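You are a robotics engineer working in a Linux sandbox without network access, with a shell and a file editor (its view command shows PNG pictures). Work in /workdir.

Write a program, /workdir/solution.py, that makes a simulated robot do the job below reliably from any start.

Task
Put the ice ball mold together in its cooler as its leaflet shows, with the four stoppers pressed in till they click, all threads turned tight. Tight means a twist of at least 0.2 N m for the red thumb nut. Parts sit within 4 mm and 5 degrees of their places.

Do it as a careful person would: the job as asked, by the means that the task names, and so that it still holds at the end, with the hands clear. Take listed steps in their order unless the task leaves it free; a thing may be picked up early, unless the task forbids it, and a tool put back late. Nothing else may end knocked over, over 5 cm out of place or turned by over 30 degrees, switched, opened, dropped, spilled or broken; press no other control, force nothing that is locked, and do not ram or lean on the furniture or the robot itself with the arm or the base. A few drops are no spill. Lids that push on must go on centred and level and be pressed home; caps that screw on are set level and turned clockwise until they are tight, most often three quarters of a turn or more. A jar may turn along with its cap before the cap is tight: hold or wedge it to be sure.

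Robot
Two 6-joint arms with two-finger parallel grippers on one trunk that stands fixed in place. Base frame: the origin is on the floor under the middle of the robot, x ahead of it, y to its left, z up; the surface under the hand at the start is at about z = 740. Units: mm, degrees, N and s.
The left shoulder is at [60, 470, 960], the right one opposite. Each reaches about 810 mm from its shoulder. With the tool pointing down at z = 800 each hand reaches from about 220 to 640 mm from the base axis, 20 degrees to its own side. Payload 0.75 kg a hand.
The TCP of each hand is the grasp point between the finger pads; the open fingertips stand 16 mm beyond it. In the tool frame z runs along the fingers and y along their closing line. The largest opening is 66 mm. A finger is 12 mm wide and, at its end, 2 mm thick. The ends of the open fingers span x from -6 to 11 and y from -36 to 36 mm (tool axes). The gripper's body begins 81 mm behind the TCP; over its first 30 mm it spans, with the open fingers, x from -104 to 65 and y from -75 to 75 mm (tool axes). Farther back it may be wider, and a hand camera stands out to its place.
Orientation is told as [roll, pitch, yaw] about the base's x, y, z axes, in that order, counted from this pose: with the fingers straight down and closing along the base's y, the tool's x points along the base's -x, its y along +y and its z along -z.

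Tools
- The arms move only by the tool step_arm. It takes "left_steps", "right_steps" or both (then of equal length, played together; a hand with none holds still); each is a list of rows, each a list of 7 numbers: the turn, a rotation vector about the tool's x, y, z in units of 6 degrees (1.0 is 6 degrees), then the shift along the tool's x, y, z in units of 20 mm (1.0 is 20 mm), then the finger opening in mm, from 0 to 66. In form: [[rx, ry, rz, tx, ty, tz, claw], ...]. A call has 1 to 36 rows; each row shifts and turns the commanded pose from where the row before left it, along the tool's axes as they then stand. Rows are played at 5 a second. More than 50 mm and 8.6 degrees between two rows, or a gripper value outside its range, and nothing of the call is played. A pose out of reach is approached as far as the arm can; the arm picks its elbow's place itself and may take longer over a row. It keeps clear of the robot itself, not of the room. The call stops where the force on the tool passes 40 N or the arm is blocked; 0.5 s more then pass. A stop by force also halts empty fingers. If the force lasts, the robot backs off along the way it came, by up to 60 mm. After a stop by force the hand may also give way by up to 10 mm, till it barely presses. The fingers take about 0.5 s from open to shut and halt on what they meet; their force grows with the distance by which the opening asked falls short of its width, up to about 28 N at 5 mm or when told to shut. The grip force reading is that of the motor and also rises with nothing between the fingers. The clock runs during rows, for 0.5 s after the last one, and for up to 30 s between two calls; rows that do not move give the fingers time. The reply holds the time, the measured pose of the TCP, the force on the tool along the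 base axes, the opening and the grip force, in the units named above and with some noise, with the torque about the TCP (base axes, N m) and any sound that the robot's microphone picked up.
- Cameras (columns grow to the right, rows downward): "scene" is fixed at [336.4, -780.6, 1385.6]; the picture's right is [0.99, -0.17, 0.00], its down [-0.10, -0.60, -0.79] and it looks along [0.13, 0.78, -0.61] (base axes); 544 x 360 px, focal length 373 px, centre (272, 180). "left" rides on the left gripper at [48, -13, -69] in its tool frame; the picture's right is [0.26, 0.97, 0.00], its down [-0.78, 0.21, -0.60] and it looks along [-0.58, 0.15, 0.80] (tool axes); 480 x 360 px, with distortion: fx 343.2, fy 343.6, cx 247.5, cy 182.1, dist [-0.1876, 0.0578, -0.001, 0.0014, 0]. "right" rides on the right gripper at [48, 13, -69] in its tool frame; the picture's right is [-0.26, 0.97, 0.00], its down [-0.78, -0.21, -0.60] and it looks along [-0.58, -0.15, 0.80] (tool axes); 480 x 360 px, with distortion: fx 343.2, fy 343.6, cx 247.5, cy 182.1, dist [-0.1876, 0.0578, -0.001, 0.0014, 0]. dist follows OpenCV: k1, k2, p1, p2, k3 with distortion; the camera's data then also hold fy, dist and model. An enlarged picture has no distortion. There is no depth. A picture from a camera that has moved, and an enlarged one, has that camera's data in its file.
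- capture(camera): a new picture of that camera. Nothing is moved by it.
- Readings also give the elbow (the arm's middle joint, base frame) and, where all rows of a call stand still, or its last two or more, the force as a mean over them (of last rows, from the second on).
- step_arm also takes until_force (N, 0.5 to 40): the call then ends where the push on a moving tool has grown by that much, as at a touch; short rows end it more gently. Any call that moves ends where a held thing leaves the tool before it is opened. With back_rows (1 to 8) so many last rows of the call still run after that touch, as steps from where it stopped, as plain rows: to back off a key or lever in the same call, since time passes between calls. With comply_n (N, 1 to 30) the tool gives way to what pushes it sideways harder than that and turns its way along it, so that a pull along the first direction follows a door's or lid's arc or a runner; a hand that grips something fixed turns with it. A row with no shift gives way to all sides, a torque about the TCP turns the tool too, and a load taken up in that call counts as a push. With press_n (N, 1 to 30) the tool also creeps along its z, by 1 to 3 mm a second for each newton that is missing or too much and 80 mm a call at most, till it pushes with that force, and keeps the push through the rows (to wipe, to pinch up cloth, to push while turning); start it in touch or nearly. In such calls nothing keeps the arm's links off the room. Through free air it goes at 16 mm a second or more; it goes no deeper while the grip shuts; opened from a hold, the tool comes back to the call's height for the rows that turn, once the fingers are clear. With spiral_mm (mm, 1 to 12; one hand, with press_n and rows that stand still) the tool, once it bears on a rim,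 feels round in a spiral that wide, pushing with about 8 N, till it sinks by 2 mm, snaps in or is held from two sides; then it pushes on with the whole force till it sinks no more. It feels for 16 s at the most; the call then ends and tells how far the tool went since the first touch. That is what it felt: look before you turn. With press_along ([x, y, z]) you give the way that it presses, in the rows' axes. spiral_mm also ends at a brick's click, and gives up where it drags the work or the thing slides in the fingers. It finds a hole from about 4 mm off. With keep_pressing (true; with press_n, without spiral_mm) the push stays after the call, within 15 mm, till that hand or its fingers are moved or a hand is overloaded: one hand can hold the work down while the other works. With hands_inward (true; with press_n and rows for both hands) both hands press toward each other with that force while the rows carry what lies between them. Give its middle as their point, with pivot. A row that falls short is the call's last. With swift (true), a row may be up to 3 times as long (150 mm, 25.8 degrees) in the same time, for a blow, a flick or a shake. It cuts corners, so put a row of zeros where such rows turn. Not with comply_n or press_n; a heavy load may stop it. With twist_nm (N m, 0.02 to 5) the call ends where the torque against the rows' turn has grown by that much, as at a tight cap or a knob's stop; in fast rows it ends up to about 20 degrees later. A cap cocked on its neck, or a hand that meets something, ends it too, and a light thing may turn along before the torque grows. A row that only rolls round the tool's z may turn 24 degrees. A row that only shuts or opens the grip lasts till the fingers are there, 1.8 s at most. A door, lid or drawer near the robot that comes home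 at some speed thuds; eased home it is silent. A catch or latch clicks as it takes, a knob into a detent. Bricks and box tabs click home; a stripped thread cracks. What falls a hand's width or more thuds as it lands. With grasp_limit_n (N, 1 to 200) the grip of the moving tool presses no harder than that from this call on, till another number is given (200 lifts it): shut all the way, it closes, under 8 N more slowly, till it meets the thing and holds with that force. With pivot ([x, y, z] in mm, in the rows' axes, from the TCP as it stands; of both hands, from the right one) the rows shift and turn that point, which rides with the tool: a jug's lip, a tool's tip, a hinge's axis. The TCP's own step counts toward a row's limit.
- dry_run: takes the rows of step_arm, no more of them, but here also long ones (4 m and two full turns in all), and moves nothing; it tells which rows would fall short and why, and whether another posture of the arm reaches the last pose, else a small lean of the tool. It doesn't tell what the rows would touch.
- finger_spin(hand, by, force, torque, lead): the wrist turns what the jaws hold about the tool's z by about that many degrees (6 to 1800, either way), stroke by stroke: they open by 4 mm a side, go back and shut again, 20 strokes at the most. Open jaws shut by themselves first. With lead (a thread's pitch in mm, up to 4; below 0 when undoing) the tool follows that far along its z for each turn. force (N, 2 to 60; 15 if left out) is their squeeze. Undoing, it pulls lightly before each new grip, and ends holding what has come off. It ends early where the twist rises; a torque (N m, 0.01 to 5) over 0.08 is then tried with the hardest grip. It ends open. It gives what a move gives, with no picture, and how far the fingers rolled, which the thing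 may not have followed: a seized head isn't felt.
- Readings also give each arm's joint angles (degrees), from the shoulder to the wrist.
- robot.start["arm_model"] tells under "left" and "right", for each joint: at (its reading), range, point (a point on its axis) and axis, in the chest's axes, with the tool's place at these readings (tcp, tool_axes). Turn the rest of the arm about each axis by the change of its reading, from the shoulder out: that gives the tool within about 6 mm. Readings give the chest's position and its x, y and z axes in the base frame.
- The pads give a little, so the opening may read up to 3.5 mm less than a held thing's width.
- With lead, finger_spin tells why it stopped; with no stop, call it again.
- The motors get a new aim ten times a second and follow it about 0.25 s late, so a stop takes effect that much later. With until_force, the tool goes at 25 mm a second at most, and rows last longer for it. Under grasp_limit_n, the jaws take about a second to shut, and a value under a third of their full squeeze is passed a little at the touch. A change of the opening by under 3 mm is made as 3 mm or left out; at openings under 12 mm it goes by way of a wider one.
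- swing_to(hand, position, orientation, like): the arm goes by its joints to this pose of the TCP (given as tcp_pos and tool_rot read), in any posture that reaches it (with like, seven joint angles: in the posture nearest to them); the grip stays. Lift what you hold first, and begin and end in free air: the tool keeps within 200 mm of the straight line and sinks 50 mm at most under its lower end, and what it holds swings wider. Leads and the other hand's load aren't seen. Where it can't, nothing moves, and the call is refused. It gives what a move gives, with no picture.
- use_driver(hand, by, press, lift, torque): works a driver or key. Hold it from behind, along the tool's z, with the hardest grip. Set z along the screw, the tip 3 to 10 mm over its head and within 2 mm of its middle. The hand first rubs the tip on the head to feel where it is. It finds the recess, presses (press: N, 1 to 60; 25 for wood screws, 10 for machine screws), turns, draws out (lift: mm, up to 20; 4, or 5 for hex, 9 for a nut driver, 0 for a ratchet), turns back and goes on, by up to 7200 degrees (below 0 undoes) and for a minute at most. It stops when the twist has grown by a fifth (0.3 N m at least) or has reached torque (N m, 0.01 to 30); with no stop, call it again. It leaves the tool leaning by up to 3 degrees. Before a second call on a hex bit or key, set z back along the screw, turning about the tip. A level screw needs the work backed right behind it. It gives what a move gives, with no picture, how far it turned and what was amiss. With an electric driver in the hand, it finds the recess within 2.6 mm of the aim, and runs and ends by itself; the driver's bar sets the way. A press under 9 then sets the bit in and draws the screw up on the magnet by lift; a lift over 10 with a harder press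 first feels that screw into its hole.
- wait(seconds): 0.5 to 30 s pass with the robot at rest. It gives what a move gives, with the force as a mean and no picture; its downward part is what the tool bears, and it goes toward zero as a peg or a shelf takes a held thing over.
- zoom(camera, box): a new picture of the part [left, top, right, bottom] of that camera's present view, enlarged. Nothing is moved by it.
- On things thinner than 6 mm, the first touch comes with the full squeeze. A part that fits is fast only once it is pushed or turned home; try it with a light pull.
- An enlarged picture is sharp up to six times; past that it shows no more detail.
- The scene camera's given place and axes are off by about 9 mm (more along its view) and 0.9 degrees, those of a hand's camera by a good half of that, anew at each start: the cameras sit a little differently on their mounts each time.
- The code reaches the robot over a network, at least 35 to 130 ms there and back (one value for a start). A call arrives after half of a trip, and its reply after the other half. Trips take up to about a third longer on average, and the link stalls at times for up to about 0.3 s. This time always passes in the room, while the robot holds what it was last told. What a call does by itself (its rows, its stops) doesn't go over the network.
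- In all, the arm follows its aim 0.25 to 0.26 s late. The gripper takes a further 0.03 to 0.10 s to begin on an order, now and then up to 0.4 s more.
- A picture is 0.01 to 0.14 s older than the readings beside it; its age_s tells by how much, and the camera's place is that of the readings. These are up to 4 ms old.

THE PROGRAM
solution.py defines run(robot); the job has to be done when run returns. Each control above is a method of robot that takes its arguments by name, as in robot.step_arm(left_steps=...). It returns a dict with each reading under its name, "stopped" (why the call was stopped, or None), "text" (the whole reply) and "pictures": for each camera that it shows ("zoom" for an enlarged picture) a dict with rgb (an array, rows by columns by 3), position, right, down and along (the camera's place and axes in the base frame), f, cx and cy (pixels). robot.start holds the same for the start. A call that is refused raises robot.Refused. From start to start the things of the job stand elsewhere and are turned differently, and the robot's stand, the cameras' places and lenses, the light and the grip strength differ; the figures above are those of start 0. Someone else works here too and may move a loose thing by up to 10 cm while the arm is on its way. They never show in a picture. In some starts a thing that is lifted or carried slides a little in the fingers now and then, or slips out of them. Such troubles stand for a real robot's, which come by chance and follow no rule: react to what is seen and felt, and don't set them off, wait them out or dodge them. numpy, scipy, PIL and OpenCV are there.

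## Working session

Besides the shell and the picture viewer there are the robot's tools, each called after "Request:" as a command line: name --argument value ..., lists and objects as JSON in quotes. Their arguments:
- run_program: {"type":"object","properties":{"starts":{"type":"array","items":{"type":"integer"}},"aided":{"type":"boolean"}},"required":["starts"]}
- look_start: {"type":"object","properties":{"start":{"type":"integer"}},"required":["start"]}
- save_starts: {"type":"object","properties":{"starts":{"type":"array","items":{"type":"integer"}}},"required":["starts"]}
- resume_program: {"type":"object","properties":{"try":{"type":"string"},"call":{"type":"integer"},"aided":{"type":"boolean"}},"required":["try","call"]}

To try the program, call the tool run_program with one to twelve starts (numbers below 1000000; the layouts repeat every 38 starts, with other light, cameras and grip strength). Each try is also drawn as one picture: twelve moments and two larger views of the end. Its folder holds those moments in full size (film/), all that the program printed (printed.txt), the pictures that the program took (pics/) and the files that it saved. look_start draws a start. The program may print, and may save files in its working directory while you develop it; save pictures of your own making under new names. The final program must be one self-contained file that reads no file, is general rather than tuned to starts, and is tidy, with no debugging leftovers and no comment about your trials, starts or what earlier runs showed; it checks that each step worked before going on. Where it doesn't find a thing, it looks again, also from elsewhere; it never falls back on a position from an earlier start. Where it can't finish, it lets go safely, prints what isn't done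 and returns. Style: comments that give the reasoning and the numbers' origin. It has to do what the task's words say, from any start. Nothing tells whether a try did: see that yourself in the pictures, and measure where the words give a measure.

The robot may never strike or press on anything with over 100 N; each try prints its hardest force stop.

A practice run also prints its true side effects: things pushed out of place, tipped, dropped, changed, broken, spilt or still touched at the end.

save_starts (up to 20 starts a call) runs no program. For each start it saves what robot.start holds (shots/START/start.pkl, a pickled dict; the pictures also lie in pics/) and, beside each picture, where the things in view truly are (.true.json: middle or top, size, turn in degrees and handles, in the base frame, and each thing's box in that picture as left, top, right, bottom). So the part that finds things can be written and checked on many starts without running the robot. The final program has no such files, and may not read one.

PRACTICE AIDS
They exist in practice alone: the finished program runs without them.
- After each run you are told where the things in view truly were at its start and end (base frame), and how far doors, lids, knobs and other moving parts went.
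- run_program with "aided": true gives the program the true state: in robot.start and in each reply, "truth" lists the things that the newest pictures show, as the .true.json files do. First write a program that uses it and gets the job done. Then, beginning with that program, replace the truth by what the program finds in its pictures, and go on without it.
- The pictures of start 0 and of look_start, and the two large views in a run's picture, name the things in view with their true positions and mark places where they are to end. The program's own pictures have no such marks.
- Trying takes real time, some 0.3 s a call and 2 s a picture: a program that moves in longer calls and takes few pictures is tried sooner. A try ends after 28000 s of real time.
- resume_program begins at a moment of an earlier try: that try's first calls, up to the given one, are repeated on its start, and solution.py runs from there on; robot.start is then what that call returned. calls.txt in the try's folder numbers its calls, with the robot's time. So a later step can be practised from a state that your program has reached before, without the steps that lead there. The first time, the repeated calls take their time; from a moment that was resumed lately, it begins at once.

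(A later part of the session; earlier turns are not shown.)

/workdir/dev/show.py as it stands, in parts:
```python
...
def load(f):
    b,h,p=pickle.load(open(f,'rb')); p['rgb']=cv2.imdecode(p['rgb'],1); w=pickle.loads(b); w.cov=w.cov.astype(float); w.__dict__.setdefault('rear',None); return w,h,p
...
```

Request:
run_program --starts '[1,8]'

```text
start 1: the program ran to its end; ended at 349 s after 241 calls; force stops 0; side effects: none; picture: runs/018_start1/film.png
truly, at the start (base frame, mm): mold cooler middle [427.0, 87.0, 768.0], turned -89.0 degrees; water pan middle [386.0, -117.0, 763.0], turned -89.0 degrees; mold carrier middle [550.0, -114.0, 789.0], turned -89.0 degrees; blue mold cup middle [388.0, 430.0, 766.0], turned -89.0 degrees; white mold dome middle [468.0, 431.0, 770.0], turned -89.0 degrees; blue mold cup middle [389.0, 363.0, 766.0], turned -89.0 degrees; white mold dome middle [469.0, 364.0, 770.0], turned -89.0 degrees; blue mold cup middle [390.0, 296.0, 766.0], turned -89.0 degrees; white mold dome middle [470.0, 297.0, 770.0], turned -89.0 degrees; blue mold cup middle [392.0, 229.0, 766.0], turned -89.0 degrees; white mold dome middle [472.0, 230.0, 770.0], turned -89.0 degrees; clamp plate middle [369.0, -307.0, 761.0], turned -89.0 degrees; cooler hood middle [541.0, -304.0, 808.0], turned -89.0 degrees; orange stopper middle [548.0, 444.0, 761.0], turned -89.0 degrees; orange stopper middle [549.0, 402.0, 761.0], turned -89.0 degrees; orange stopper middle [549.0, 360.0, 761.0], turned -89.0 degrees
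truly, at the end (base frame, mm): mold cooler middle [357.0, 48.0, 768.0], turned -79.0 degrees; water pan middle [344.0, 53.0, 810.0], turned -176.0 degrees; mold carrier middle [557.0, -122.0, 789.0], turned -89.0 degrees; blue mold cup middle [388.0, 430.0, 766.0], turned -89.0 degrees; white mold dome middle [468.0, 431.0, 770.0], turned -89.0 degrees; blue mold cup middle [389.0, 363.0, 766.0], turned -89.0 degrees; white mold dome middle [469.0, 364.0, 770.0], turned -89.0 degrees; blue mold cup middle [390.0, 296.0, 766.0], turned -89.0 degrees; white mold dome middle [470.0, 297.0, 770.0], turned -89.0 degrees; blue mold cup middle [392.0, 229.0, 766.0], turned -89.0 degrees; white mold dome middle [472.0, 230.0, 770.0], turned -89.0 degrees; clamp plate middle [377.0, -315.0, 761.0], turned -89.0 degrees; cooler hood middle [549.0, -312.0, 808.0], turned -89.0 degrees; orange stopper middle [548.0, 444.0, 761.0], turned -89.0 degrees; orange stopper middle [549.0, 402.0, 761.0], turned -89.0 degrees; orange stopper middle [549.0, 360.0, 761.0], turned -89.0 degrees
Setback('gave up')

start 8: the program ran to its end; ended at 268 s after 163 calls; force stops 0; side effects: none; picture: runs/018_start8/film.png
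truly, at the start (base frame, mm): mold cooler middle [461.0, -64.0, 768.0], turned -92.0 degrees; water pan middle [377.0, -256.0, 763.0], turned -92.0 degrees; mold carrier middle [537.0, -275.0, 789.0], turned -90.0 degrees; blue mold cup middle [386.0, 292.0, 766.0], turned -93.0 degrees; white mold dome middle [466.0, 288.0, 770.0], turned -93.0 degrees; blue mold cup middle [383.0, 225.0, 766.0], turned -93.0 degrees; white mold dome middle [463.0, 221.0, 770.0], turned -93.0 degrees; blue mold cup middle [380.0, 158.0, 766.0], turned -93.0 degrees; white mold dome middle [460.0, 154.0, 770.0], turned -93.0 degrees; blue mold cup middle [377.0, 91.0, 766.0], turned -93.0 degrees; white mold dome middle [457.0, 87.0, 770.0], turned -93.0 degrees; clamp plate middle [353.0, -465.0, 761.0], turned -90.0 degrees; cooler hood middle [525.0, -465.0, 808.0], turned -90.0 degrees; orange stopper middle [546.0, 296.0, 761.0], turned -93.0 degrees; orange stopper middle [544.0, 254.0, 761.0], turned -93.0 degrees; orange stopper middle [542.0, 213.0, 761.0], turned -93.0 degrees
truly, at the end (base frame, mm): mold cooler middle [343.0, -43.0, 768.0], turned -91.0 degrees; water pan middle [342.0, -43.0, 765.0], turned 179.0 degrees; mold carrier middle [343.0, -43.0, 821.0], turned -1.0 degrees; blue mold cup middle [386.0, 292.0, 766.0], turned -93.0 degrees; white mold dome middle [466.0, 288.0, 770.0], turned -93.0 degrees; blue mold cup middle [383.0, 225.0, 766.0], turned -93.0 degrees; white mold dome middle [463.0, 221.0, 770.0], turned -93.0 degrees; blue mold cup middle [380.0, 158.0, 766.0], turned -93.0 degrees; white mold dome middle [460.0, 154.0, 770.0], turned -93.0 degrees; blue mold cup middle [375.0, 88.0, 766.0], turned -96.0 degrees; white mold dome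 middle [457.0, 87.0, 770.0], turned -93.0 degrees; clamp plate middle [353.0, -465.0, 761.0], turned -90.0 degrees; cooler hood middle [525.0, -465.0, 808.0], turned -90.0 degrees; orange stopper middle [546.0, 296.0, 761.0], turned -93.0 degrees; orange stopper middle [544.0, 254.0, 761.0], turned -93.0 degrees; orange stopper middle [542.0, 213.0, 761.0], turned -93.0 degrees
Setback('gave up')
```

```bash
cd /workdir/runs; cut -c1-220 018_start1/log.txt | head -150
```

```text
  52  103 == checkpoint 52 0
  59  117    took cooler gap 12.6 [-0.26 -0.83 -1.92  0.05  0.06  0.14]
  67  132 == checkpoint 67 1
  67  132 plan water pan right 1.5 [ 388.39 -115.12  747.36] lean 20 20
  75  150    took water pan gap 11.1 [-0.01  0.07 -0.61 -0.13  0.04  0.13]
  77  152    load water pan False gap 11.1 [0. 0. 0. 0. 0. 0.]
  79  157    load water pan False gap 11.1 [0. 0. 0. 0. 0. 0.]
  80  157      left sees [cooler, water pan, carrier, hood]
  81  157      right sees []
  84  160      left sees [cooler, water pan, carrier, hood]
  85  160      right sees []
  88  163    above [-0.48  0.12 -1.13 -0.05 -0.    0.09]
  89  164    down 42.5 0 [-0.38 -0.9  -1.28  0.21  0.06 -0.16]
  90  166    down 31.9 0 [ 0.92  0.44  1.72  0.41  0.06 -0.61]
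  91  168    down 21.2 0 [-0.06 -0.86 -0.75 -0.07  0.11 -0.11]
  92  170    down 10.6 0 [ 0.48  0.26  0.91  0.46  0.14 -0.67]
  93  171    down 0.0 0 [ 0.74 -0.3   3.97  0.14  0.05 -0.37]
  94  172    down 0.0 3 [ 0.63 -0.04  2.95  0.25 -0.04 -0.25]
  95  174    down 0.0 6 [ 0.62 -0.17  2.84  0.22 -0.04 -0.26]
  98  177      left sees [cooler, water pan, carrier, hood]
  99  177      right sees []
 102  180    above [ 0.51  0.72  2.04  0.24 -0.26  0.15]
 103  181    down 42.5 0 [ 1.51  1.1   2.99  0.47 -0.16 -0.45]
 104  183    down 42.5 3 [ 0.83  0.2   1.73 -0.21 -0.34  0.25]
 105  185    down 31.9 0 [ 0.77  0.51  0.11 -0.28 -0.16 -0.18]
 106  186    down 21.2 0 [ 1.33  0.49  2.   -0.01 -0.27 -0.59]
 107  187    down 21.2 3 [ 0.78  0.16  0.16  0.02 -0.08 -0.37]
 108  189    down 10.6 0 [ 0.87 -0.3   0.89 -0.06 -0.01 -0.35]
 109  191    down 0.0 0 [ 1.46 -0.16  5.29 -0.06 -0.28 -0.54]
 110  192    down 0.0 3 [ 1.38 -0.28  5.26 -0.09 -0.28 -0.55]
 111  193    down 0.0 6 [ 1.37 -0.29  5.18 -0.09 -0.28 -0.55]
 114  196      left sees [cooler, water pan, carrier, hood]
 115  196      right sees []
 117  198    above [ 0.08  0.55 -1.38  0.25  0.32 -0.01]
 118  200    down 42.5 0 [-0.61  0.38  0.9   0.64  0.2  -0.31]
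 119  201    down 31.9 0 [ 0.97  1.6   2.05  0.72  0.16 -0.31]
 120  202    down 31.9 3 [-0.25  1.22 -0.46  0.37  0.17 -0.06]
 121  204    down 21.2 0 [ 0.26  1.53  1.1   0.87  0.24 -0.34]
 122  206    down 10.6 0 [ 0.26  0.8   1.11  0.6   0.42 -0.21]
 123  207    down 0.0 0 [ 0.76  1.14  6.44  0.64  0.11 -0.25]
 124  209    down 0.0 3 [ 0.56  1.3   5.55  0.62 -0.08 -0.31]
 125  210    down 0.0 6 [ 0.61  1.24  5.16  0.64 -0.08 -0.28]
 128  213      left sees [cooler, water pan, carrier, hood]
 129  213      right sees []
 132  216    above [ 0.14 -0.3  -0.64 -0.2  -0.25  0.08]
 133  218    down 42.5 0 [-0.32 -1.18 -4.33 -0.56 -0.01  0.11]
 134  219    down 31.9 0 [-0.92 -1.16 -2.32 -0.6   0.19 -0.  ]
 135  221    down 21.2 0 [-0.63 -1.11 -1.09 -0.35  0.16 -0.23]
 136  222    down 10.6 0 [ 0.28  0.09 -1.8   0.1   0.09 -0.54]
 137  224    down 0.0 0 [ 0.64 -0.02  3.17  0.02 -0.24 -0.39]
 138  225    down 0.0 3 [ 0.65  0.03  3.07  0.   -0.26 -0.36]
 139  226    down 0.0 6 [ 0.74  0.02  3.08  0.01 -0.26 -0.36]
 142  229      left sees [cooler, water pan, carrier, hood]
 143  229      right sees []
 147  233    above [ 0.51  0.37  1.19  0.13 -0.1  -0.08]
 148  235    down 42.5 0 [ 0.16 -0.17  1.21 -0.02  0.07 -0.27]
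 149  236    down 31.9 0 [-0.85 -1.03 -0.01 -0.02  0.18 -0.14]
 150  238    down 21.2 0 [-0.46 -0.93 -0.23  0.24  0.04 -0.48]
 151  240    down 10.6 0 [-0.52 -0.63  0.71  0.22  0.02 -0.36]
 152  242    down 0.0 0 [ 0.1   0.21  5.62  0.5   0.12 -0.55]
 153  243    down 0.0 3 [ 0.31  0.23  5.45  0.55 -0.08 -0.65]
 154  244    down 0.0 6 [ 0.28  0.17  5.29  0.51 -0.16 -0.66]
 155  245 SETBACK the water pan doesn't go into its place
 158  250 plan water pan left 0.2 [343.38  66.83 756.33] lean 0 0
 167  268    took water pan gap 11.1 [-0.18  0.46 -0.25  0.01  0.27  0.31]
 169  270    load water pan False gap 11.1 [0. 0. 0. 0. 0. 0.]
 171  277    load water pan False gap 11.1 [0. 0. 0. 0. 0. 0.]
 172  277     miss cooler share 0.67 sup 0.23 fill 0.58 sur 2
 172  277      right sees [water pan]
 173  277      left sees []
 176  280     miss cooler share 0.67 sup 0.21 fill 0.55 sur 1
 176  280      right sees [water pan]
 177  280      left sees []
 185  287    above [-1.07 -0.42 -0.68 -0.03  0.19 -0.19]
 186  288    down 42.5 0 [-0.9  -1.46  3.18 -0.23  0.21  0.02]
 187  290    down 42.5 3 [-0.78 -1.57  1.95 -0.36  0.06 -0.01]
 188  291    down 42.5 6 [-0.83 -1.63  1.7  -0.33  0.07 -0.06]
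 189  293    down 31.9 0 [ 0.95 -4.13 12.07 -1.12 -0.16 -0.13]
 190  295    down 31.9 3 [ 2.15 -5.17 11.82 -1.11 -0.36  0.03]
 191  296    down 31.9 6 [ 2.23 -5.23 11.82 -1.12 -0.38 -0.06]
 194  299     miss cooler share 0.42 sup 0.16 fill 0.56 sur 4
 194  299      right sees []
 195  299      left sees []
 195  299    above [-0.12 -0.58 -1.38  0.02  0.23 -0.63]
 196  300    down 42.5 0 [ 0.2  -0.91  2.55 -0.17 -0.01 -0.19]
 197  301    down 42.5 3 [ 0.4  -1.1   1.09 -0.32 -0.13 -0.12]
 198  303    down 31.9 0 [ 1.82 -3.85 11.18 -1.11 -0.41 -0.2 ]
 199  305    down 31.9 3 [ 2.15 -4.3  11.02 -1.19 -0.48 -0.2 ]
 200  306    down 31.9 6 [ 2.17 -4.29 11.01 -1.2  -0.48 -0.26]
 203  309     miss cooler share 0.49 sup 0.18 fill 0.59 sur 7
 203  309      right sees []
 204  309      left sees []
 206  311    above [ 0.45  0.32 -1.86  0.05  0.03  0.03]
 207  312    down 42.5 0 [ 0.92 -0.68  2.98 -0.32 -0.09  0.33]
 208  313    down 42.5 3 [ 0.84 -0.71  2.79 -0.3  -0.08  0.29]
 209  314    down 42.5 6 [ 0.6  -0.75  1.75 -0.24 -0.05  0.07]
 210  316    down 31.9 0 [ 1.87 -2.86 10.55 -0.75 -0.29  0.27]
 211  318    down 31.9 3 [ 2.33 -3.57 10.24 -0.9  -0.3   0.27]
 212  320    down 31.9 6 [ 2.46 -3.64 10.19 -0.94 -0.34  0.28]
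 217  324     miss cooler share 0.42 sup 0.12 fill 0.49 sur 3
 217  324      right sees [water pan]
 218  324      left sees []
 222  328    above [-0.08 -0.64 -1.22 -0.02  0.1  -0.03]
 223  329    down 42.5 0 [ 1.47 -2.11  3.82 -0.41 -0.44  0.43]
 224  330    down 42.5 3 [ 1.44 -2.19  3.54 -0.46 -0.46  0.44]
 225  332    down 42.5 6 [ 1.37 -2.03  3.44 -0.44 -0.45  0.44]
 229  334     miss cooler share 0.39 sup 0.18 fill 0.57 sur 4
 229  334      right sees [water pan]
 230  334      left sees []
 232  337    above [-0.72 -0.14  1.16  0.22  0.55  0.08]
 233  338    down 42.5 0 [-1.64 -0.15  3.41  0.44  0.7   0.02]
 234  339    down 42.5 3 [-0.23 -0.98  3.03  0.21  0.37  0.58]
 235  340    down 42.5 6 [-0.16 -1.07  2.49  0.14  0.33  0.54]
 236  342 SETBACK the water pan doesn't go into its place
 239  346 plan water pan left 0.2 [343.7   65.01 799.9 ] lean 1 0
 241  348 SETBACK the water pan isn't where it was
 241  348     cooler [344.43  67.64 739.96] 1.5 0.1
 241  348     water pan [342.52  57.5  796.19] 2.0 7.2
 241  348     carrier [ 553.41 -111.81  747.84] 91.0 0.1
 241  348     clamp plate [ 372.09 -305.55  748.36] 91.0 0.2
 241  348     hood [ 544.32 -302.7   747.94] 0.9 0.2
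 241  348     cup [395.52 231.37 748.19] -0.2 0.1
 241  348     cup [394.54 298.29 748.21] 4.5 0.1
 241  348     cup [393.5  365.45 748.17] -0.8 0.1
 241  348     cup [392.39 432.81 747.97] -0.7 0.1
 241  348     dome [475.66 232.43 747.88] -1.7 0.1
 241  348     dome [474.68 299.63 747.95] -2.4 0.1
 241  348     dome [473.76 366.62 747.94] 4.4 0.1
 241  348     dome [472.79 433.71 747.88] 2.1 0.1
 241  348     thumb nut [554.61 272.96 747.5 ] 6.6 1.0
 241  348     thumb nut [555.18 224.12 749.12] -6.9 0.6
 241  348     stopper [553.07 362.97 750.39] 1.7 0.5
 241  348     stopper [551.96 446.81 750.15] -1.0 0.3
 241  348     stopper [552.67 404.99 750.05] -1.2 0.2
 241  348     stopper [554.03 320.98 750.08] 0.2 0.3
 241  348     small board [474.88 334.44 740.  ] 91.0 0.0
 241  348     large board [ 473.41 -213.27  740.  ] 90.5 0.0
 241  348     socket [556.14 449.51 748.41] 1.0 0.1
 241  348     socket [556.87 406.14 748.68] 1.0 0.1
 241  348     socket [557.41 362.78 748.26] 1.0 0.0
 241  348     socket [558.26 319.72 748.65] 1.0 0.2
```

```bash
cd /workdir/runs; cut -c1-220 018_start8/log.txt | head -120
```

```text
  52  103 == checkpoint 52 0
  61  123    took cooler gap 12.9 [-0.04 -0.28 -1.25 -0.09  0.05  0.09]
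  67  137     miss water pan share 1.00 sup 0.39 fill 0.64 sur 4
  67  137 == checkpoint 67 1
  67  137 plan water pan right 0.4 [ 376.83 -256.26  751.11] lean 5 0
  76  156    took water pan gap 11.3 [ 0.76 -0.55 -0.87 -0.26 -0.22  0.01]
  78  158    load water pan False gap 11.3 [0. 0. 0. 0. 0. 0.]
  79  160   [step_arm] {'stopped': 'stopped in row 5 (right hand): the held thing left the tool; the commanded pose is now the measured one', 'stopped in row 5 (right hand)': 'the held thing left the tool; the commanded 
  79  160 SETBACK the right arm stopped: stopped in row 5 (right hand): the held thing left the tool; the commanded pose is now the measured one
  82  165 plan water pan right 0.2 [ 379.21 -239.22  819.18] lean 4 0
  85  168     miss water pan share 0.56 sup 0.15 fill 0.23 sur 19
  85  168     miss water pan share 0.56 sup 0.33 fill 0.03 sur 22
  85  168     miss water pan share 0.51 sup 0.39 fill 0.34 sur 17
  85  168 SETBACK the water pan isn't where it was
  87  171     miss water pan share 0.95 sup 0.35 fill 0.28 sur 18
  87  171 plan water pan right 0.4 [ 374.13 -256.94  747.81] lean 1 0
  95  183    took water pan gap 11.3 [-0.46 -0.28 -1.39 -0.12  0.29 -0.05]
  97  184    load water pan False gap 11.3 [0. 0. 0. 0. 0. 0.]
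  99  189    load water pan False gap 11.3 [0. 0. 0. 0. 0. 0.]
 100  189      left sees [cooler, water pan, carrier, cup]
 101  189      right sees []
 104  192      left sees [cooler, water pan, carrier, cup]
 105  192      right sees []
 108  195    above [-0.53  0.71  0.7   0.12  0.1  -0.09]
 109  196    down 42.5 0 [-0.56 -1.16 -2.31 -0.24  0.1  -0.02]
 110  198    down 31.9 0 [-0.75 -1.77 -3.88 -0.43  0.33  0.13]
 111  199    down 21.2 0 [-0.77 -2.22 -3.57 -0.41  0.3   0.27]
 112  201    down 10.6 0 [-0.6  -2.65 -2.7  -0.53  0.35  0.21]
 113  202    down 0.0 0 [-0.31 -2.97  0.03 -0.33  0.16 -0.03]
 114  203    down 0.0 3 [-0.13 -2.61 -0.78 -0.36  0.12  0.11]
 115  204    down 0.0 6 [-0.11 -2.58 -0.89 -0.37  0.13  0.11]
 119  208      left sees [cooler, water pan, carrier, clamp plate]
 120  208      right sees [cooler]
 120  208    rests [-2.96 -6.61  2.6  -0.09  0.32 -0.22]
 120  208 == checkpoint 120 2
 120  208 plan carrier right 0.1 [ 539.26 -271.84  747.94] lean 0 0
 128  221    took carrier gap 12.9 [-0.28  0.05 -2.94 -0.03 -0.01  0.1 ]
 130  223    load carrier True gap 12.9 [ 0.24 -0.03 -0.68  0.09 -0.01  0.01]
 132  228    load carrier True gap 12.9 [ 0.01 -0.01  4.04  0.03 -0.13 -0.36]
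 133  228      left sees [cooler, water pan, carrier, hood, cup]
 134  228      right sees [carrier, cup]
 137  231     miss water pan share 0.31 sup 0.75 fill 0.00 sur 3
 137  231      left sees [cooler, water pan, carrier, hood, cup]
 138  231      right sees [cooler, carrier, cup]
 140  233    above [-0.56 -0.21 -0.75 -0.04  0.11  0.  ]
 141  234    down 12.5 0 [-0.28 -0.23 -1.04  0.15 -0.13  0.05]
 142  235    down 6.2 0 [-0.67 -0.71 -2.66 -0.21  0.1   0.07]
 143  236    down 0.0 0 [ 0.06  0.26  0.34  0.11 -0.11  0.07]
 144  237    down 0.0 3 [ 0.29  0.55  0.31  0.   -0.04  0.06]
 145  238    down 0.0 6 [ 0.29  0.55  0.31  0.   -0.04  0.06]
 149  243      left sees [cooler, carrier, hood]
 150  243      right sees [cooler, water pan, carrier, cup]
 150  243    rests [-0.01  0.57  0.35 -0.02 -0.02  0.06]
 150  243 == checkpoint 150 3
 150  243 plan cup right 1.6 [375.54  93.33 747.91] lean 20 20
 160  263    took cup gap 37.8 [ 0.14  1.65  1.81  0.3  -0.08  0.04]
 160  263 SETBACK the fingers didn't close on the cup
 163  268 plan cup left 1.7 [378.36 160.38 748.21] lean 20 20
 163  268 SETBACK the right arm finds no clear way
 163  268 plan cup left 1.7 [378.36 160.38 748.21] lean 20 20
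 163  268 SETBACK the right arm finds no clear way
 163  268     cooler [343.45 -41.4  739.55] -0.7 0.0
 163  268     water pan [340.87 -46.8  752.98] -0.8 0.3
 163  268     carrier [343.41 -40.71 779.91] 179.4 0.1
 163  268     clamp plate [ 355.83 -463.73  747.87] 90.3 0.0
 163  268     hood [ 527.9  -462.63  748.09] 0.5 0.2
 163  268     cup [375.81  93.37 747.93] -7.2 0.2
 163  268     cup [378.36 160.38 748.21] -2.7 0.1
 163  268     cup [380.99 227.48 748.37] -1.2 0.2
 163  268     cup [383.51 294.46 748.44] -2.6 0.1
 163  268     dome [455.97  90.23 747.71] -2.1 0.2
 163  268     dome [458.57 157.3  747.83] -3.9 0.2
 163  268     dome [463.59 291.31 748.04] -1.1 0.1
 163  268     dome [461.84 225.11 747.56] 5.9 3.6
 163  268     thumb nut [537.41 126.33 747.9 ] -4.5 0.6
 163  268     thumb nut [535.34  78.2  749.93] 3.1 0.4
 163  268     stopper [544.18 300.52 750.52] 1.7 0.2
 163  268     stopper [539.35 174.31 750.52] 1.1 0.2
 163  268     stopper [542.57 258.43 750.58] -0.8 0.3
 163  268     stopper [541.02 216.38 750.39] 0.4 0.3
 163  268     small board [460.79 191.4  740.  ] 88.0 0.0
 163  268     large board [ 458.92 -372.72  740.  ] 90.5 0.0
 163  268     socket [548.25 301.86 748.32] -2.0 0.0
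 163  268     socket [546.76 258.6  748.39] -2.0 0.0
 163  268     socket [545.14 215.19 748.56] -2.0 0.1
 163  268     socket [543.59 171.86 748.36] -2.0 0.0
```

```bash
cd /workdir/dev; export OMP_NUM_THREADS=1 OPENBLAS_NUM_THREADS=1; python show.py 18 1 69-85 98 99 c=3
```

```text
(no output)
```

View /workdir/dev/v/a.png

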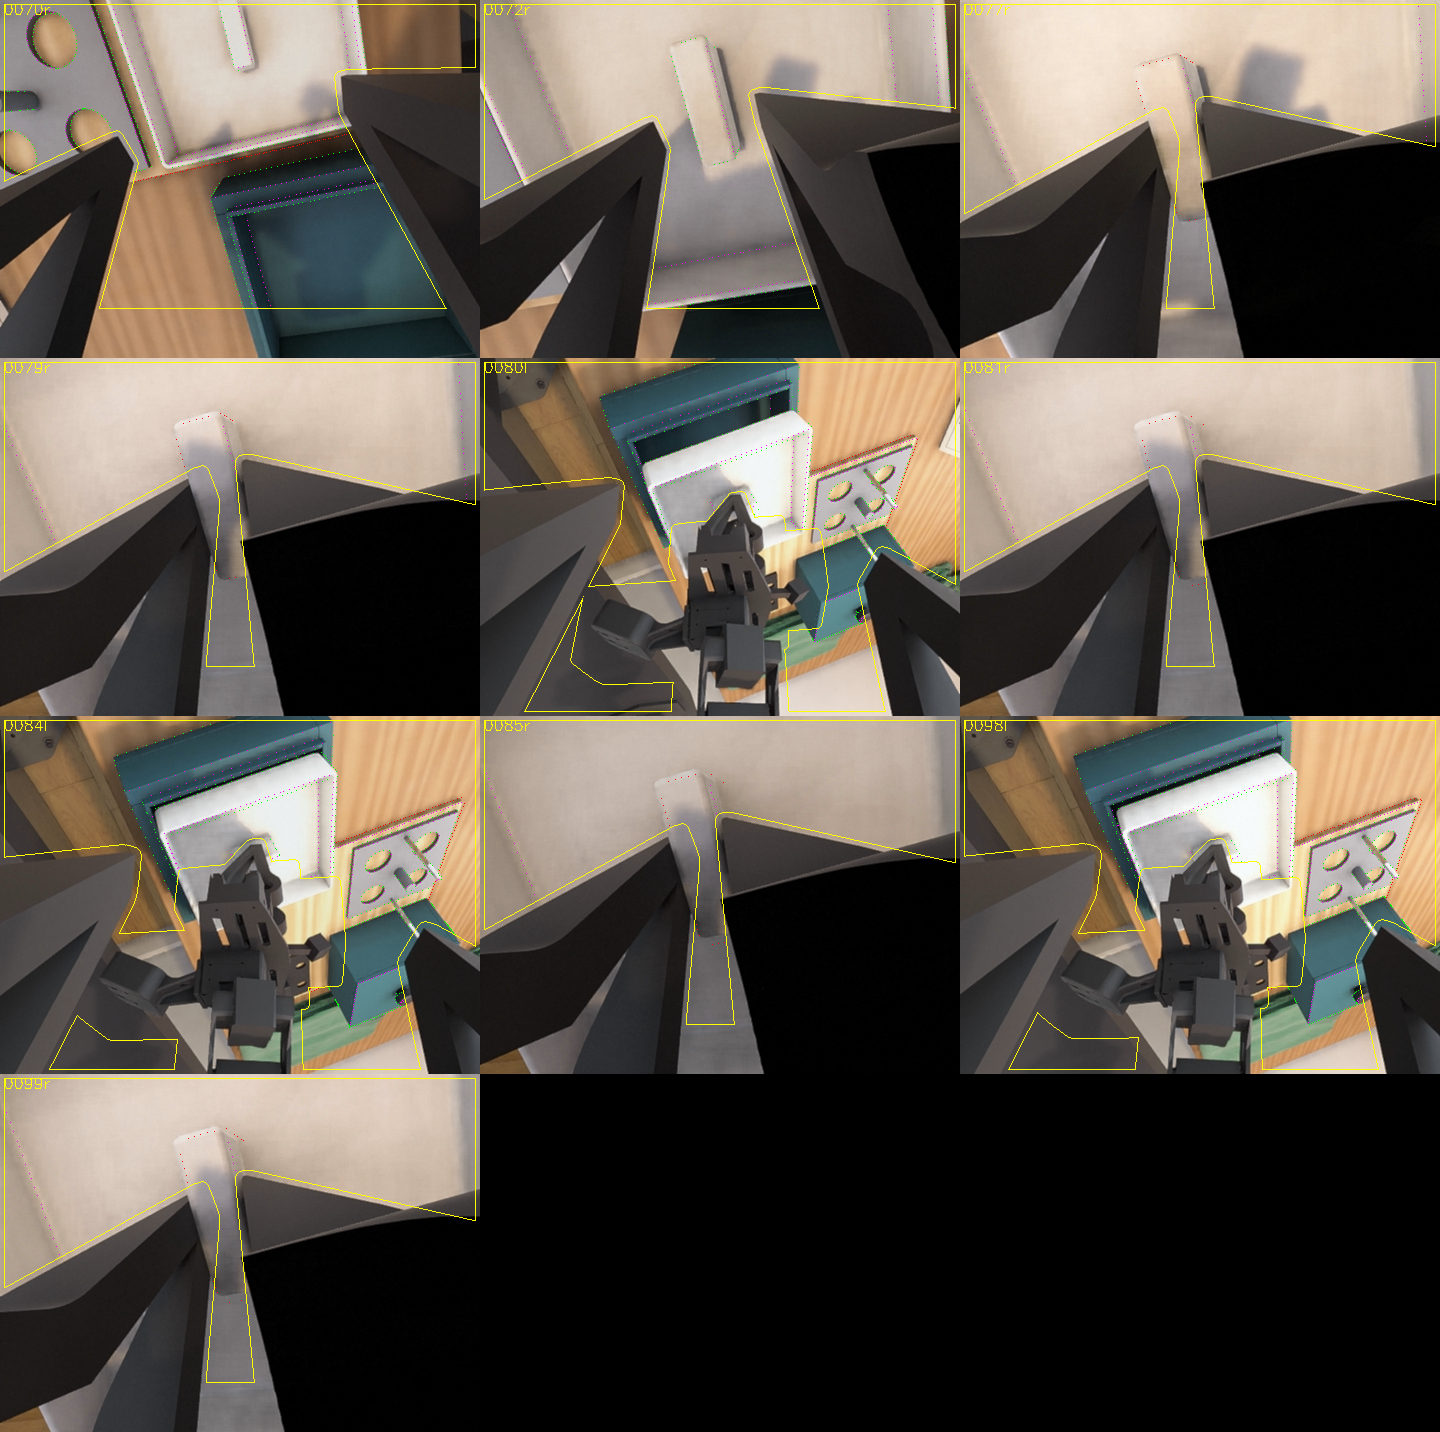

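View /workdir/runs/018_start1/film.png

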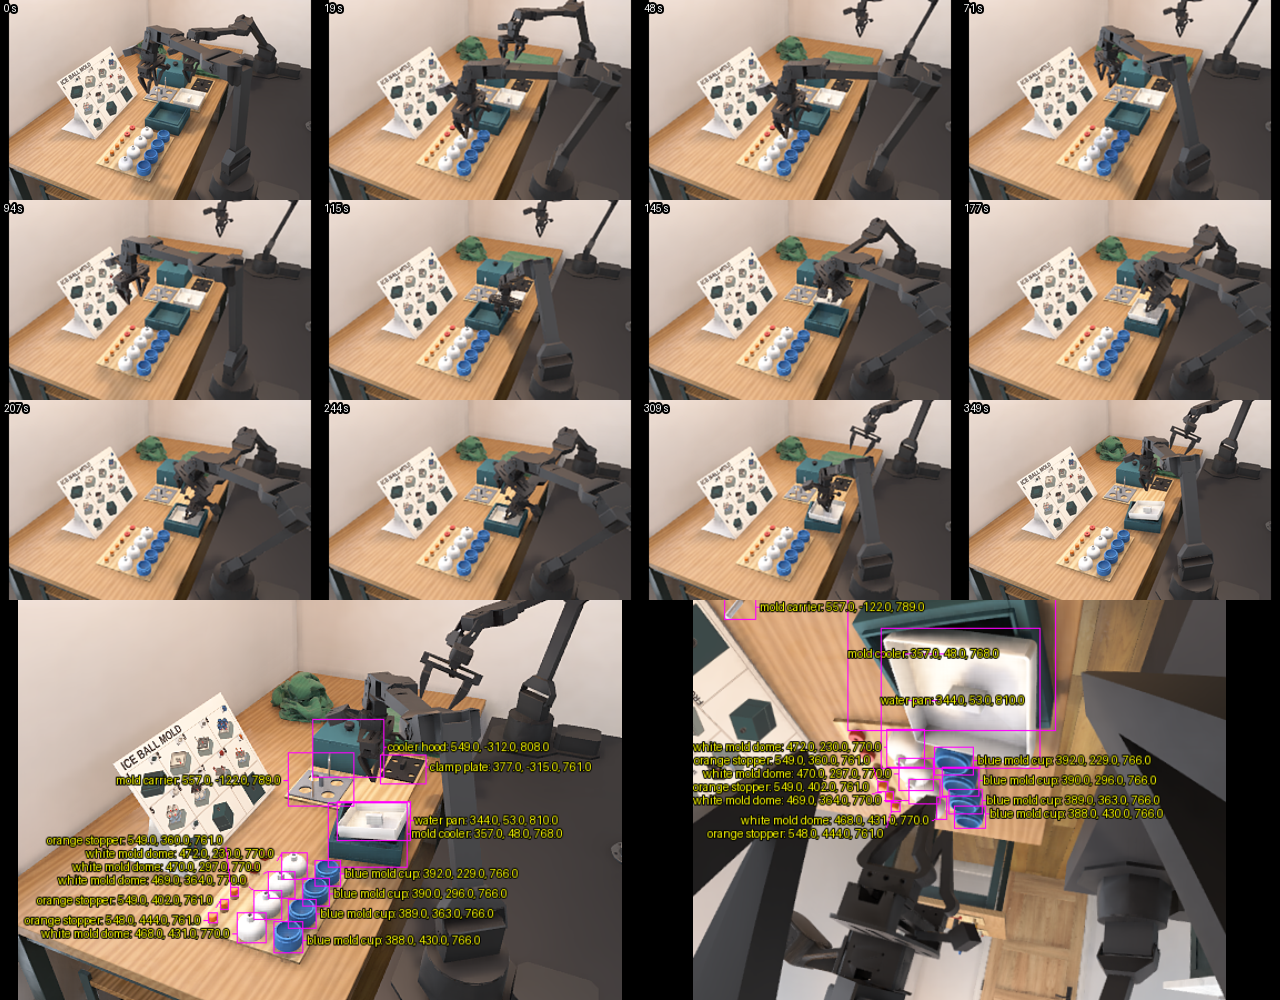

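```bash
cd /workdir/dev; export OMP_NUM_THREADS=1 OPENBLAS_NUM_THREADS=1; python show.py 18 8 104 119 120 130 137 138 149 150 153-163 c=3; ls ../runs/018_start8/ ../runs/018_start8/pics | tail -30; tail -12 ../runs/018_start8/calls.txt | cut -c1-200
```

```text
128_zoom.json
128_zoom.png
144_zoom.json
144_zoom.png
145_zoom.json
145_zoom.png
147_zoom.json
147_zoom.png
150_zoom.json
150_zoom.png
156_zoom.json
156_zoom.png
159_zoom.json
159_zoom.png
160_zoom.json
160_zoom.png
161_zoom.json
161_zoom.png
164_zoom.json
164_zoom.png
165_zoom.json
165_zoom.png
177_zoom.json
177_zoom.png
178_zoom.json
178_zoom.png
182_zoom.json
182_zoom.png
184_zoom.json
184_zoom.png
152 254.4 s step_arm
153 254.4 s zoom
154 256.8 s step_arm
155 256.9 s zoom
156 257.9 s step_arm
157 259.7 s step_arm
158 260.4 s step_arm
159 261.3 s step_arm
160 262.8 s step_arm
161 264.8 s step_arm
162 266.4 s step_arm
163 267.8 s step_arm
```

View /workdir/dev/v/a.png

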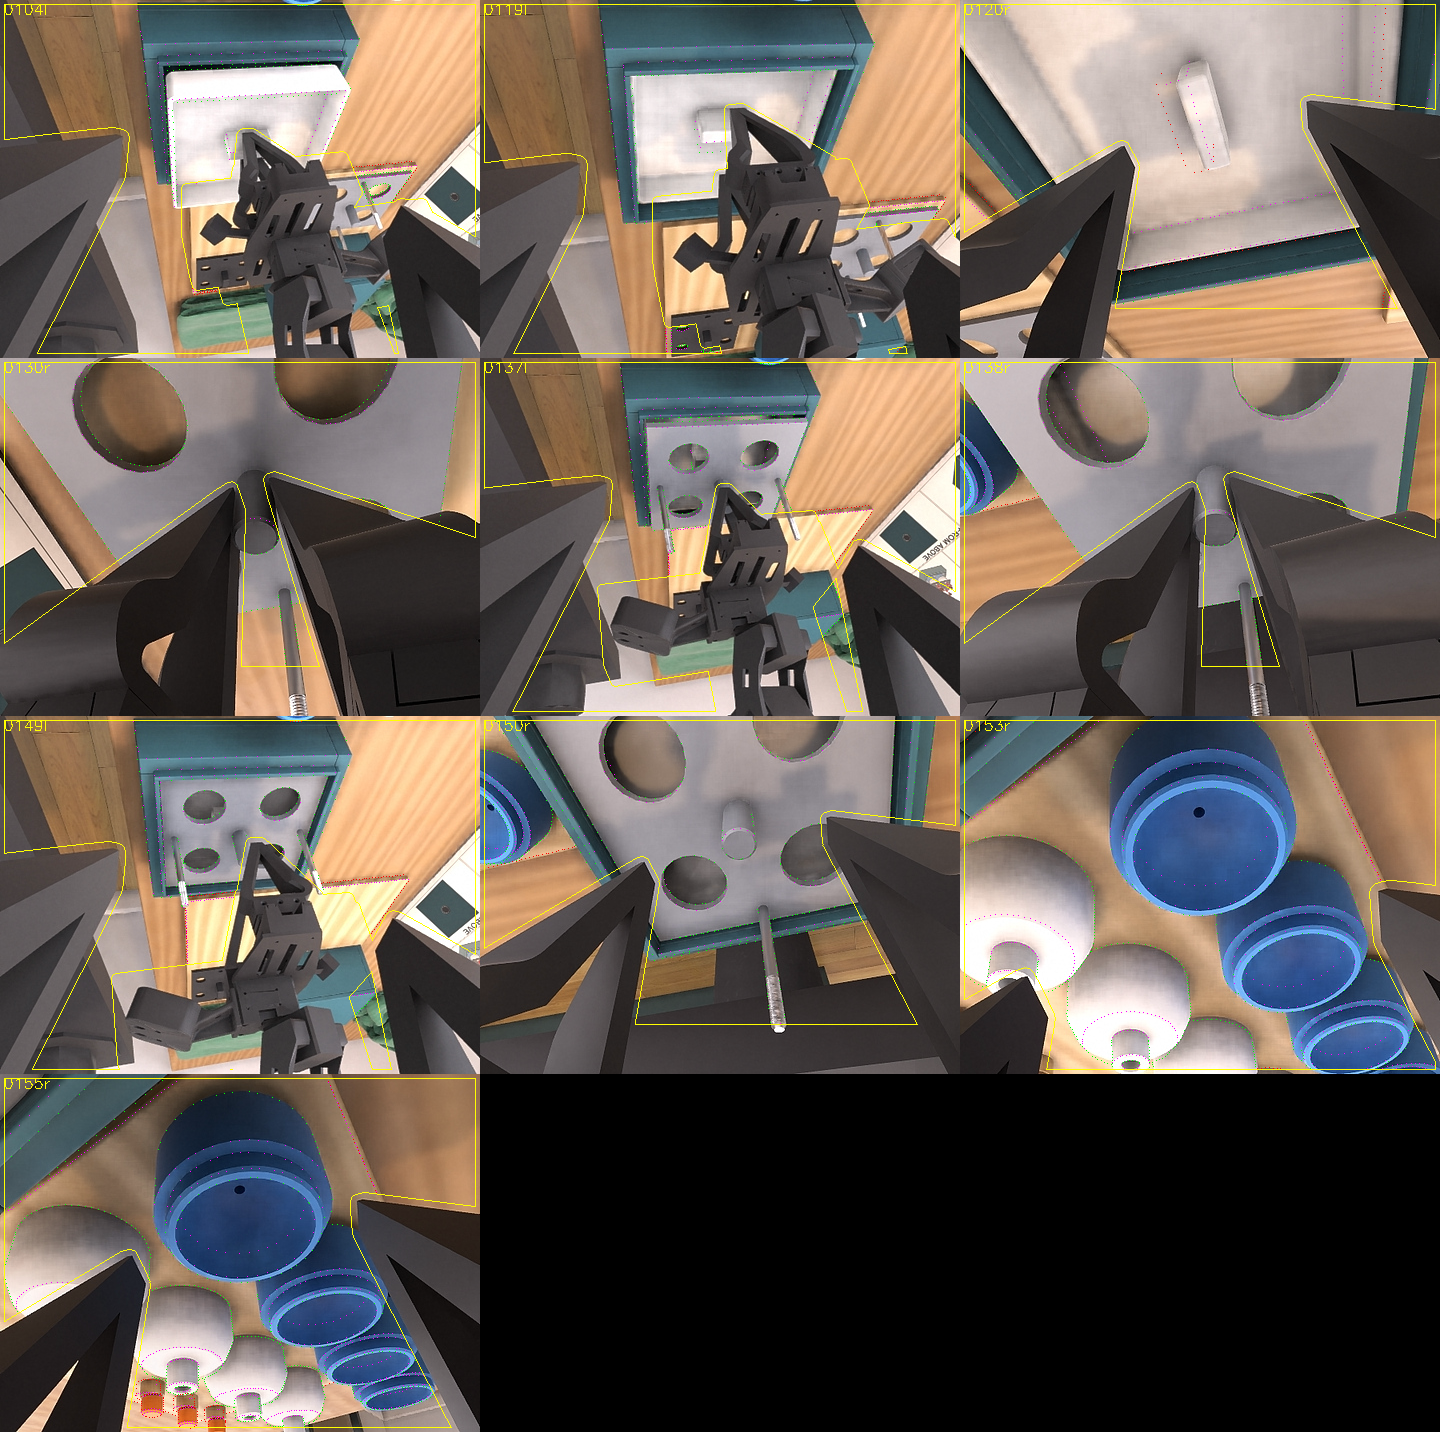

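```bash
cd /workdir/dev; export OMP_NUM_THREADS=1 OPENBLAS_NUM_THREADS=1; python - <<'E'
import json,glob
f=glob.glob('/workdir/shots/8/**/*scene*.true.json',recursive=True)[0]
d=json.load(open(f))
d=d if isinstance(d,list) else d.get('things',d)
for t in d[:6]+d[11:14]: print(t)
E
cat dims.py; cat src/30_shape.py; python show.py 18 8 70 87 100 104 k=2 c=2 raw=1
```

```text
{'name': 'mold cooler', 'centre': [461.0, -64.0, 768.0], 'size': [170.0, 170.0, 56.0], 'yaw': -92.0, 'tilt': 0, 'foot_top_z': [740.0, 796.0], 'box': [224, 173, 298, 221]}
{'name': 'water pan', 'centre': [377.0, -256.0, 763.0], 'size': [142.0, 142.0, 30.0], 'yaw': -92.0, 'tilt': 0, 'foot_top_z': [748.0, 778.0], 'box': [283, 146, 341, 193]}
{'name': 'mold carrier', 'centre': [537.0, -275.0, 789.0], 'size': [142.0, 142.0, 82.0], 'yaw': -90.0, 'tilt': 0, 'foot_top_z': [748.0, 830.0], 'box': [259, 123, 299, 172]}
{'name': 'blue mold cup', 'centre': [386.0, 292.0, 766.0], 'size': [56.0, 56.0, 36.0], 'yaw': -93.0, 'tilt': 0, 'foot_top_z': [748.0, 784.0], 'box': [196, 300, 222, 329]}
{'name': 'white mold dome', 'centre': [466.0, 288.0, 770.0], 'size': [56.0, 56.0, 45.0], 'yaw': -93.0, 'tilt': 0, 'foot_top_z': [748.0, 793.0], 'box': [170, 285, 196, 311]}
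{'name': 'blue mold cup', 'centre': [383.0, 225.0, 766.0], 'size': [56.0, 56.0, 36.0], 'yaw': -93.0, 'tilt': 0, 'foot_top_z': [748.0, 784.0], 'box': [214, 277, 236, 304]}
{'name': 'clamp plate', 'centre': [353.0, -465.0, 761.0], 'size': [140.0, 100.0, 26.0], 'yaw': -90.0, 'tilt': 0, 'foot_top_z': [748.0, 774.0], 'box': [321, 125, 361, 154]}
{'name': 'cooler hood', 'centre': [525.0, -465.0, 808.0], 'size': [170.0, 170.0, 120.0], 'yaw': -90.0, 'tilt': 0, 'foot_top_z': [748.0, 868.0], 'box': [268, 85, 330, 144]}
{'name': 'orange stopper', 'centre': [546.0, 296.0, 761.0], 'size': [16.0, 16.0, 23.0], 'yaw': -93.0, 'tilt': 0, 'foot_top_z': [750.0, 773.0], 'box': [150, 279, 158, 288]}
D0=dict(c_wall=50,c_lip=74.5,c_in=72,c_floor=8, p_in=68.5,p_floor=3,p_tw=6,p_tl=12,p_th=26,
 k_t=4,k_hole=18,k_p=34,k_post=7,k_ph=34,k_rod=60,
 l_t=6,l_hole=10,l_rod=4,l_tw=6,l_tl=12,
 h_top=96,h_kr=13,h_k0=106,h_sr=7,
 u_foot=17,u_f=4,u_sh=30,u_lip=25,u_in=22.5,
 d_z1=14,d_r2=26.5,d_r3=23,d_r4=18,d_top=33,d_neck=7.5,d_hole=4,
 n_r=12,n_hub=6,n_0=4,n_h=14,n_hole=3,
 s_stem=4,s_0=9,s_tip=3,w_r=9,w_h=9,w_in=4.5)
def shapes(D):
    from lib1 import Shape,Sweep
    class d: pass
    d.__dict__; [setattr(d,k,v) for k,v in D.items()]
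    def bore(r,t,at): return Sweep([(r+1,t),(r,t),(r,0),(r+1,0)],at=at,bore=True)
    return dict(
 cooler=lambda:Shape(Sweep([(0,0),(85,0),(85,d.c_wall),(d.c_lip,d.c_wall),(d.c_lip,56),(d.c_in,56),(d.c_in,d.c_floor),(0,d.c_floor)],0)),
 pan=lambda:Shape(Sweep([(0,0),(71,0),(71,30),(d.p_in,30),(d.p_in,d.p_floor),(0,d.p_floor)],0),Sweep([(0,3),(d.p_tw,3),(d.p_tw,d.p_th),(0,d.p_th)],d.p_tl)),
 carrier=lambda:Shape(Sweep([(0,0),(71,0),(71,d.k_t),(0,d.k_t)],0),bore(d.k_hole,d.k_t,(d.k_p,d.k_p)),Sweep([(0,4),(d.k_post,4),(d.k_post,d.k_ph),(0,d.k_ph)]),Sweep([(0,4),(3,4),(3,81),(2,82),(0,82)],at=(d.k_rod,0))),
 plate=lambda:Shape(Sweep([(0,0),(50,0),(50,d.l_t),(0,d.l_t)],20),bore(d.l_hole,d.l_t,(d.k_p,d.k_p)),bore(d.l_rod,d.l_t,(d.k_rod,0)),Sweep([(0,d.l_t),(d.l_tw,d.l_t),(d.l_tw,26),(0,26)],d.l_tl)),
 hood=lambda:Shape(Sweep([(0,0),(85,0),(85,d.h_top),(0,d.h_top)],0),Sweep([(0,d.h_top),(d.h_sr,d.h_top),(d.h_sr,d.h_k0-2),(d.h_kr,d.h_k0),(d.h_kr,118),(d.h_kr-2,120),(0,120)])),
 cup=lambda:Shape(Sweep([(0,0),(d.u_foot,0),(d.u_foot,d.u_f),(28,d.u_f),(28,d.u_sh),(d.u_lip,d.u_sh),(d.u_lip,36),(d.u_in,36),(20,26),(0,14)])),
 dome=lambda:Shape(Sweep([(0,0),(28,0),(28,d.d_z1),(d.d_r2,21),(d.d_r3,28),(d.d_r4,d.d_top),(d.d_neck,d.d_top),(d.d_neck,45),(d.d_hole,45),(d.d_hole,30)])),
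 nut=lambda:Shape(Sweep([(d.n_hole,0),(d.n_hub,0),(d.n_hub,d.n_0),(d.n_r,d.n_0),(d.n_r,d.n_h),(d.n_hole,d.n_h),(d.n_hole,0.1)])),
 stopper=lambda:Shape(Sweep([(0,0),(d.s_tip,0),(d.s_stem,2),(d.s_stem,d.s_0),(8,d.s_0),(8,22),(7,23),(0,23)])),
 socket=lambda:Shape(Sweep([(0,0),(d.w_r,0),(d.w_r,d.w_h),(d.w_in,d.w_h),(d.w_in,1)])))
# ----------------------------------------------------------------------------
# Solid models. Every part is a few profiles swept round a circle or a
# rectangle, and is the same when mirrored in x or in y.
# ----------------------------------------------------------------------------


class Sweep:
    """A profile of (radius, height) corners, given anticlockwise round the material.

    With `longer` it is swept round a rectangle whose half sides are radius + longer and
    radius. The profile's two ends make no edges. A bore takes material away instead.
    """

    CELL, MARGIN = 0.25, 20.0

    def __init__(self, profile, longer=None, at=(0, 0), bore=False):
        self.profile = np.array(profile, float)
        self.longer, self.at, self.bore = longer, np.array(at, float), bore
        size = ((self.profile.max(0) + 2 * self.MARGIN) / self.CELL).astype(int)
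        corners = np.round((self.profile + self.MARGIN) / self.CELL).astype(np.int32)
        corners[self.profile[:, 0] == 0, 0] = 0
        inside = cv2.fillPoly(np.zeros(size[::-1], np.uint8), [corners], 1)
        self.field = self.CELL * (cv2.distanceTransform(1 - inside, cv2.DIST_L2, 5)
                                  - cv2.distanceTransform(inside, cv2.DIST_L2, 5))

    def radius_of(self, points):
        x, y = np.abs(points[..., 0]) - self.at[0], np.abs(points[..., 1]) - self.at[1]
        return np.sqrt(x * x + y * y) if self.longer is None else np.maximum(x - self.longer, y)

    def distance(self, points):
        r = self.radius_of(points)
        if self.bore:
            return self.profile[1, 0] - r
        rows, cols = self.field.shape
        col = np.clip((r + self.MARGIN) / self.CELL + 0.5, 0, cols - 1)
        row = np.clip((points[..., 2] + self.MARGIN) / self.CELL + 0.5, 0, rows - 1)
        return self.field[row.astype(int), col.astype(int)]

    def outline(self, radius):
        """Points round the sweep at one radius, their outward directions and their spacing."""
        if self.longer is None:
            angle = np.arange(72) * 5 * RAD
            out = np.column_stack([np.cos(angle), np.sin(angle), 0 * angle])
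            return radius * out, out, radius * 5 * RAD
        half = np.array([radius + self.longer, radius, 0])
        points, outs = [], []
        for out in np.array([(1, 0, 0), (0, 1, 0), (-1, 0, 0), (0, -1, 0)], float):
            along = np.cross(UP, out)
            n = int(max(abs(along @ half) - 2.5, 0) / 1.5)
            points += [out * half + along * 1.5 * k for k in range(-n, n + 1)]
            outs += [out] * (2 * n + 1)
        return np.array(points), np.array(outs), 1.5

    def edges(self):
        """Rows of point, direction, the normals of the two faces that meet there, and length."""
        def rows(point, direction, one, other, length):
            columns = np.broadcast_arrays(point, direction, one, other)
            return np.column_stack(list(columns) + [np.full(len(columns[0]), length)])

        found = []
        slope = unit(np.diff(self.profile, axis=0))
        for k, (radius, height) in enumerate(self.profile[1:-1]):
            points, out, spacing = self.outline(radius)
            one, other = (out * dz - UP * dr for dr, dz in slope[k:k + 2])
            found.append(rows(points + UP * height, np.cross(UP, out), one, other, spacing))
        sides = 72 if self.longer is None else 4
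        angle = np.arange(sides) * 2 * np.pi / sides
        out = np.column_stack([np.cos(angle), np.sin(angle), 0 * angle])
        nxt = np.roll(out, -1, axis=0)
        corner = unit(out + nxt) if self.longer is None else out + nxt
        for a, b, (dr, dz) in zip(self.profile, self.profile[1:], slope):
            n = int(norm(b - a) / 1.5) if abs(dz) > 0.2 else 0
            for k in range(n):
                radius, height = a + (b - a) * (k + 0.5) / n
                points = corner * (radius + np.array([self.longer or 0, 0, 0])) + UP * height
                found.append(rows(points, unit(corner * dr + UP * dz), out * dz - UP * dr,
                                  nxt * dz - UP * dr, norm(b - a) / n))
        found = np.vstack(found)
        places = sorted({(sx * self.at[0], sy * self.at[1]) for sx in (1, -1) for sy in (1, -1)})
        return np.vstack([found + np.r_[place, np.zeros(11)] for place in places])


class Shape:
    """A part's solid: its distance field, and its edges as a camera sees them."""

    def __init__(self, *sweeps):
        self.sweeps = sweeps
        edges = np.vstack([sweep.edges() for sweep in sweeps])
        self.point, self.direction, self.one, self.other = np.split(edges[:, :12], 4, axis=1)
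        self.length = edges[:, 12]
        self.outward = unit(self.one + self.other)
        self.sharp = np.sum(self.one * self.other, axis=1) < 0.8
        self.height = self.point[:, 2].max()
        self.bounds = np.array([self.point.min(axis=0) - 1, self.point.max(axis=0) + 1])
        self.middle = UP * self.height / 2
        self.reach = norm(self.point - self.middle, axis=1).max()

    def distance(self, points):
        """Signed distance of points from the solid, true up to about 20 mm."""
        d = np.full(points.shape[:-1], np.inf)
        for sweep in self.sweeps:
            d = (np.maximum if sweep.bore else np.minimum)(d, sweep.distance(points))
        return d

    def hides(self, points, eye, margin=0.0):
        """Which points have this solid between them and the eye, by marching along the rays."""
        ray = unit(eye - points) + 1e-9
        walls = (self.bounds[:, None] - points) / ray
        begin = np.maximum(walls.min(axis=0).max(axis=1), 0)
        end = walls.max(axis=0).min(axis=1)
        near = np.flatnonzero(end > begin)
        hidden = np.zeros(len(points), bool)
        if len(near):
            counts = ((end - begin)[near] / 1.2).astype(int) + 1
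            which = np.repeat(near, counts)
            steps = 1.2 * (np.arange(len(which)) - np.repeat(np.cumsum(counts) - counts, counts))
            marched = points[which] + ray[which] * (begin[which] + steps)[:, None]
            hidden[which[self.distance(marched) < margin]] = True
        return hidden

    def facing(self, eye):
        """Edges that show from the eye unless something hides them, and which are outlines."""
        one = np.sum((eye - self.point) * self.one, axis=1) > 0
        other = np.sum((eye - self.point) * self.other, axis=1) > 0
        index = np.flatnonzero((one != other) | (one & other & self.sharp))
        return index, (one != other)[index]
```

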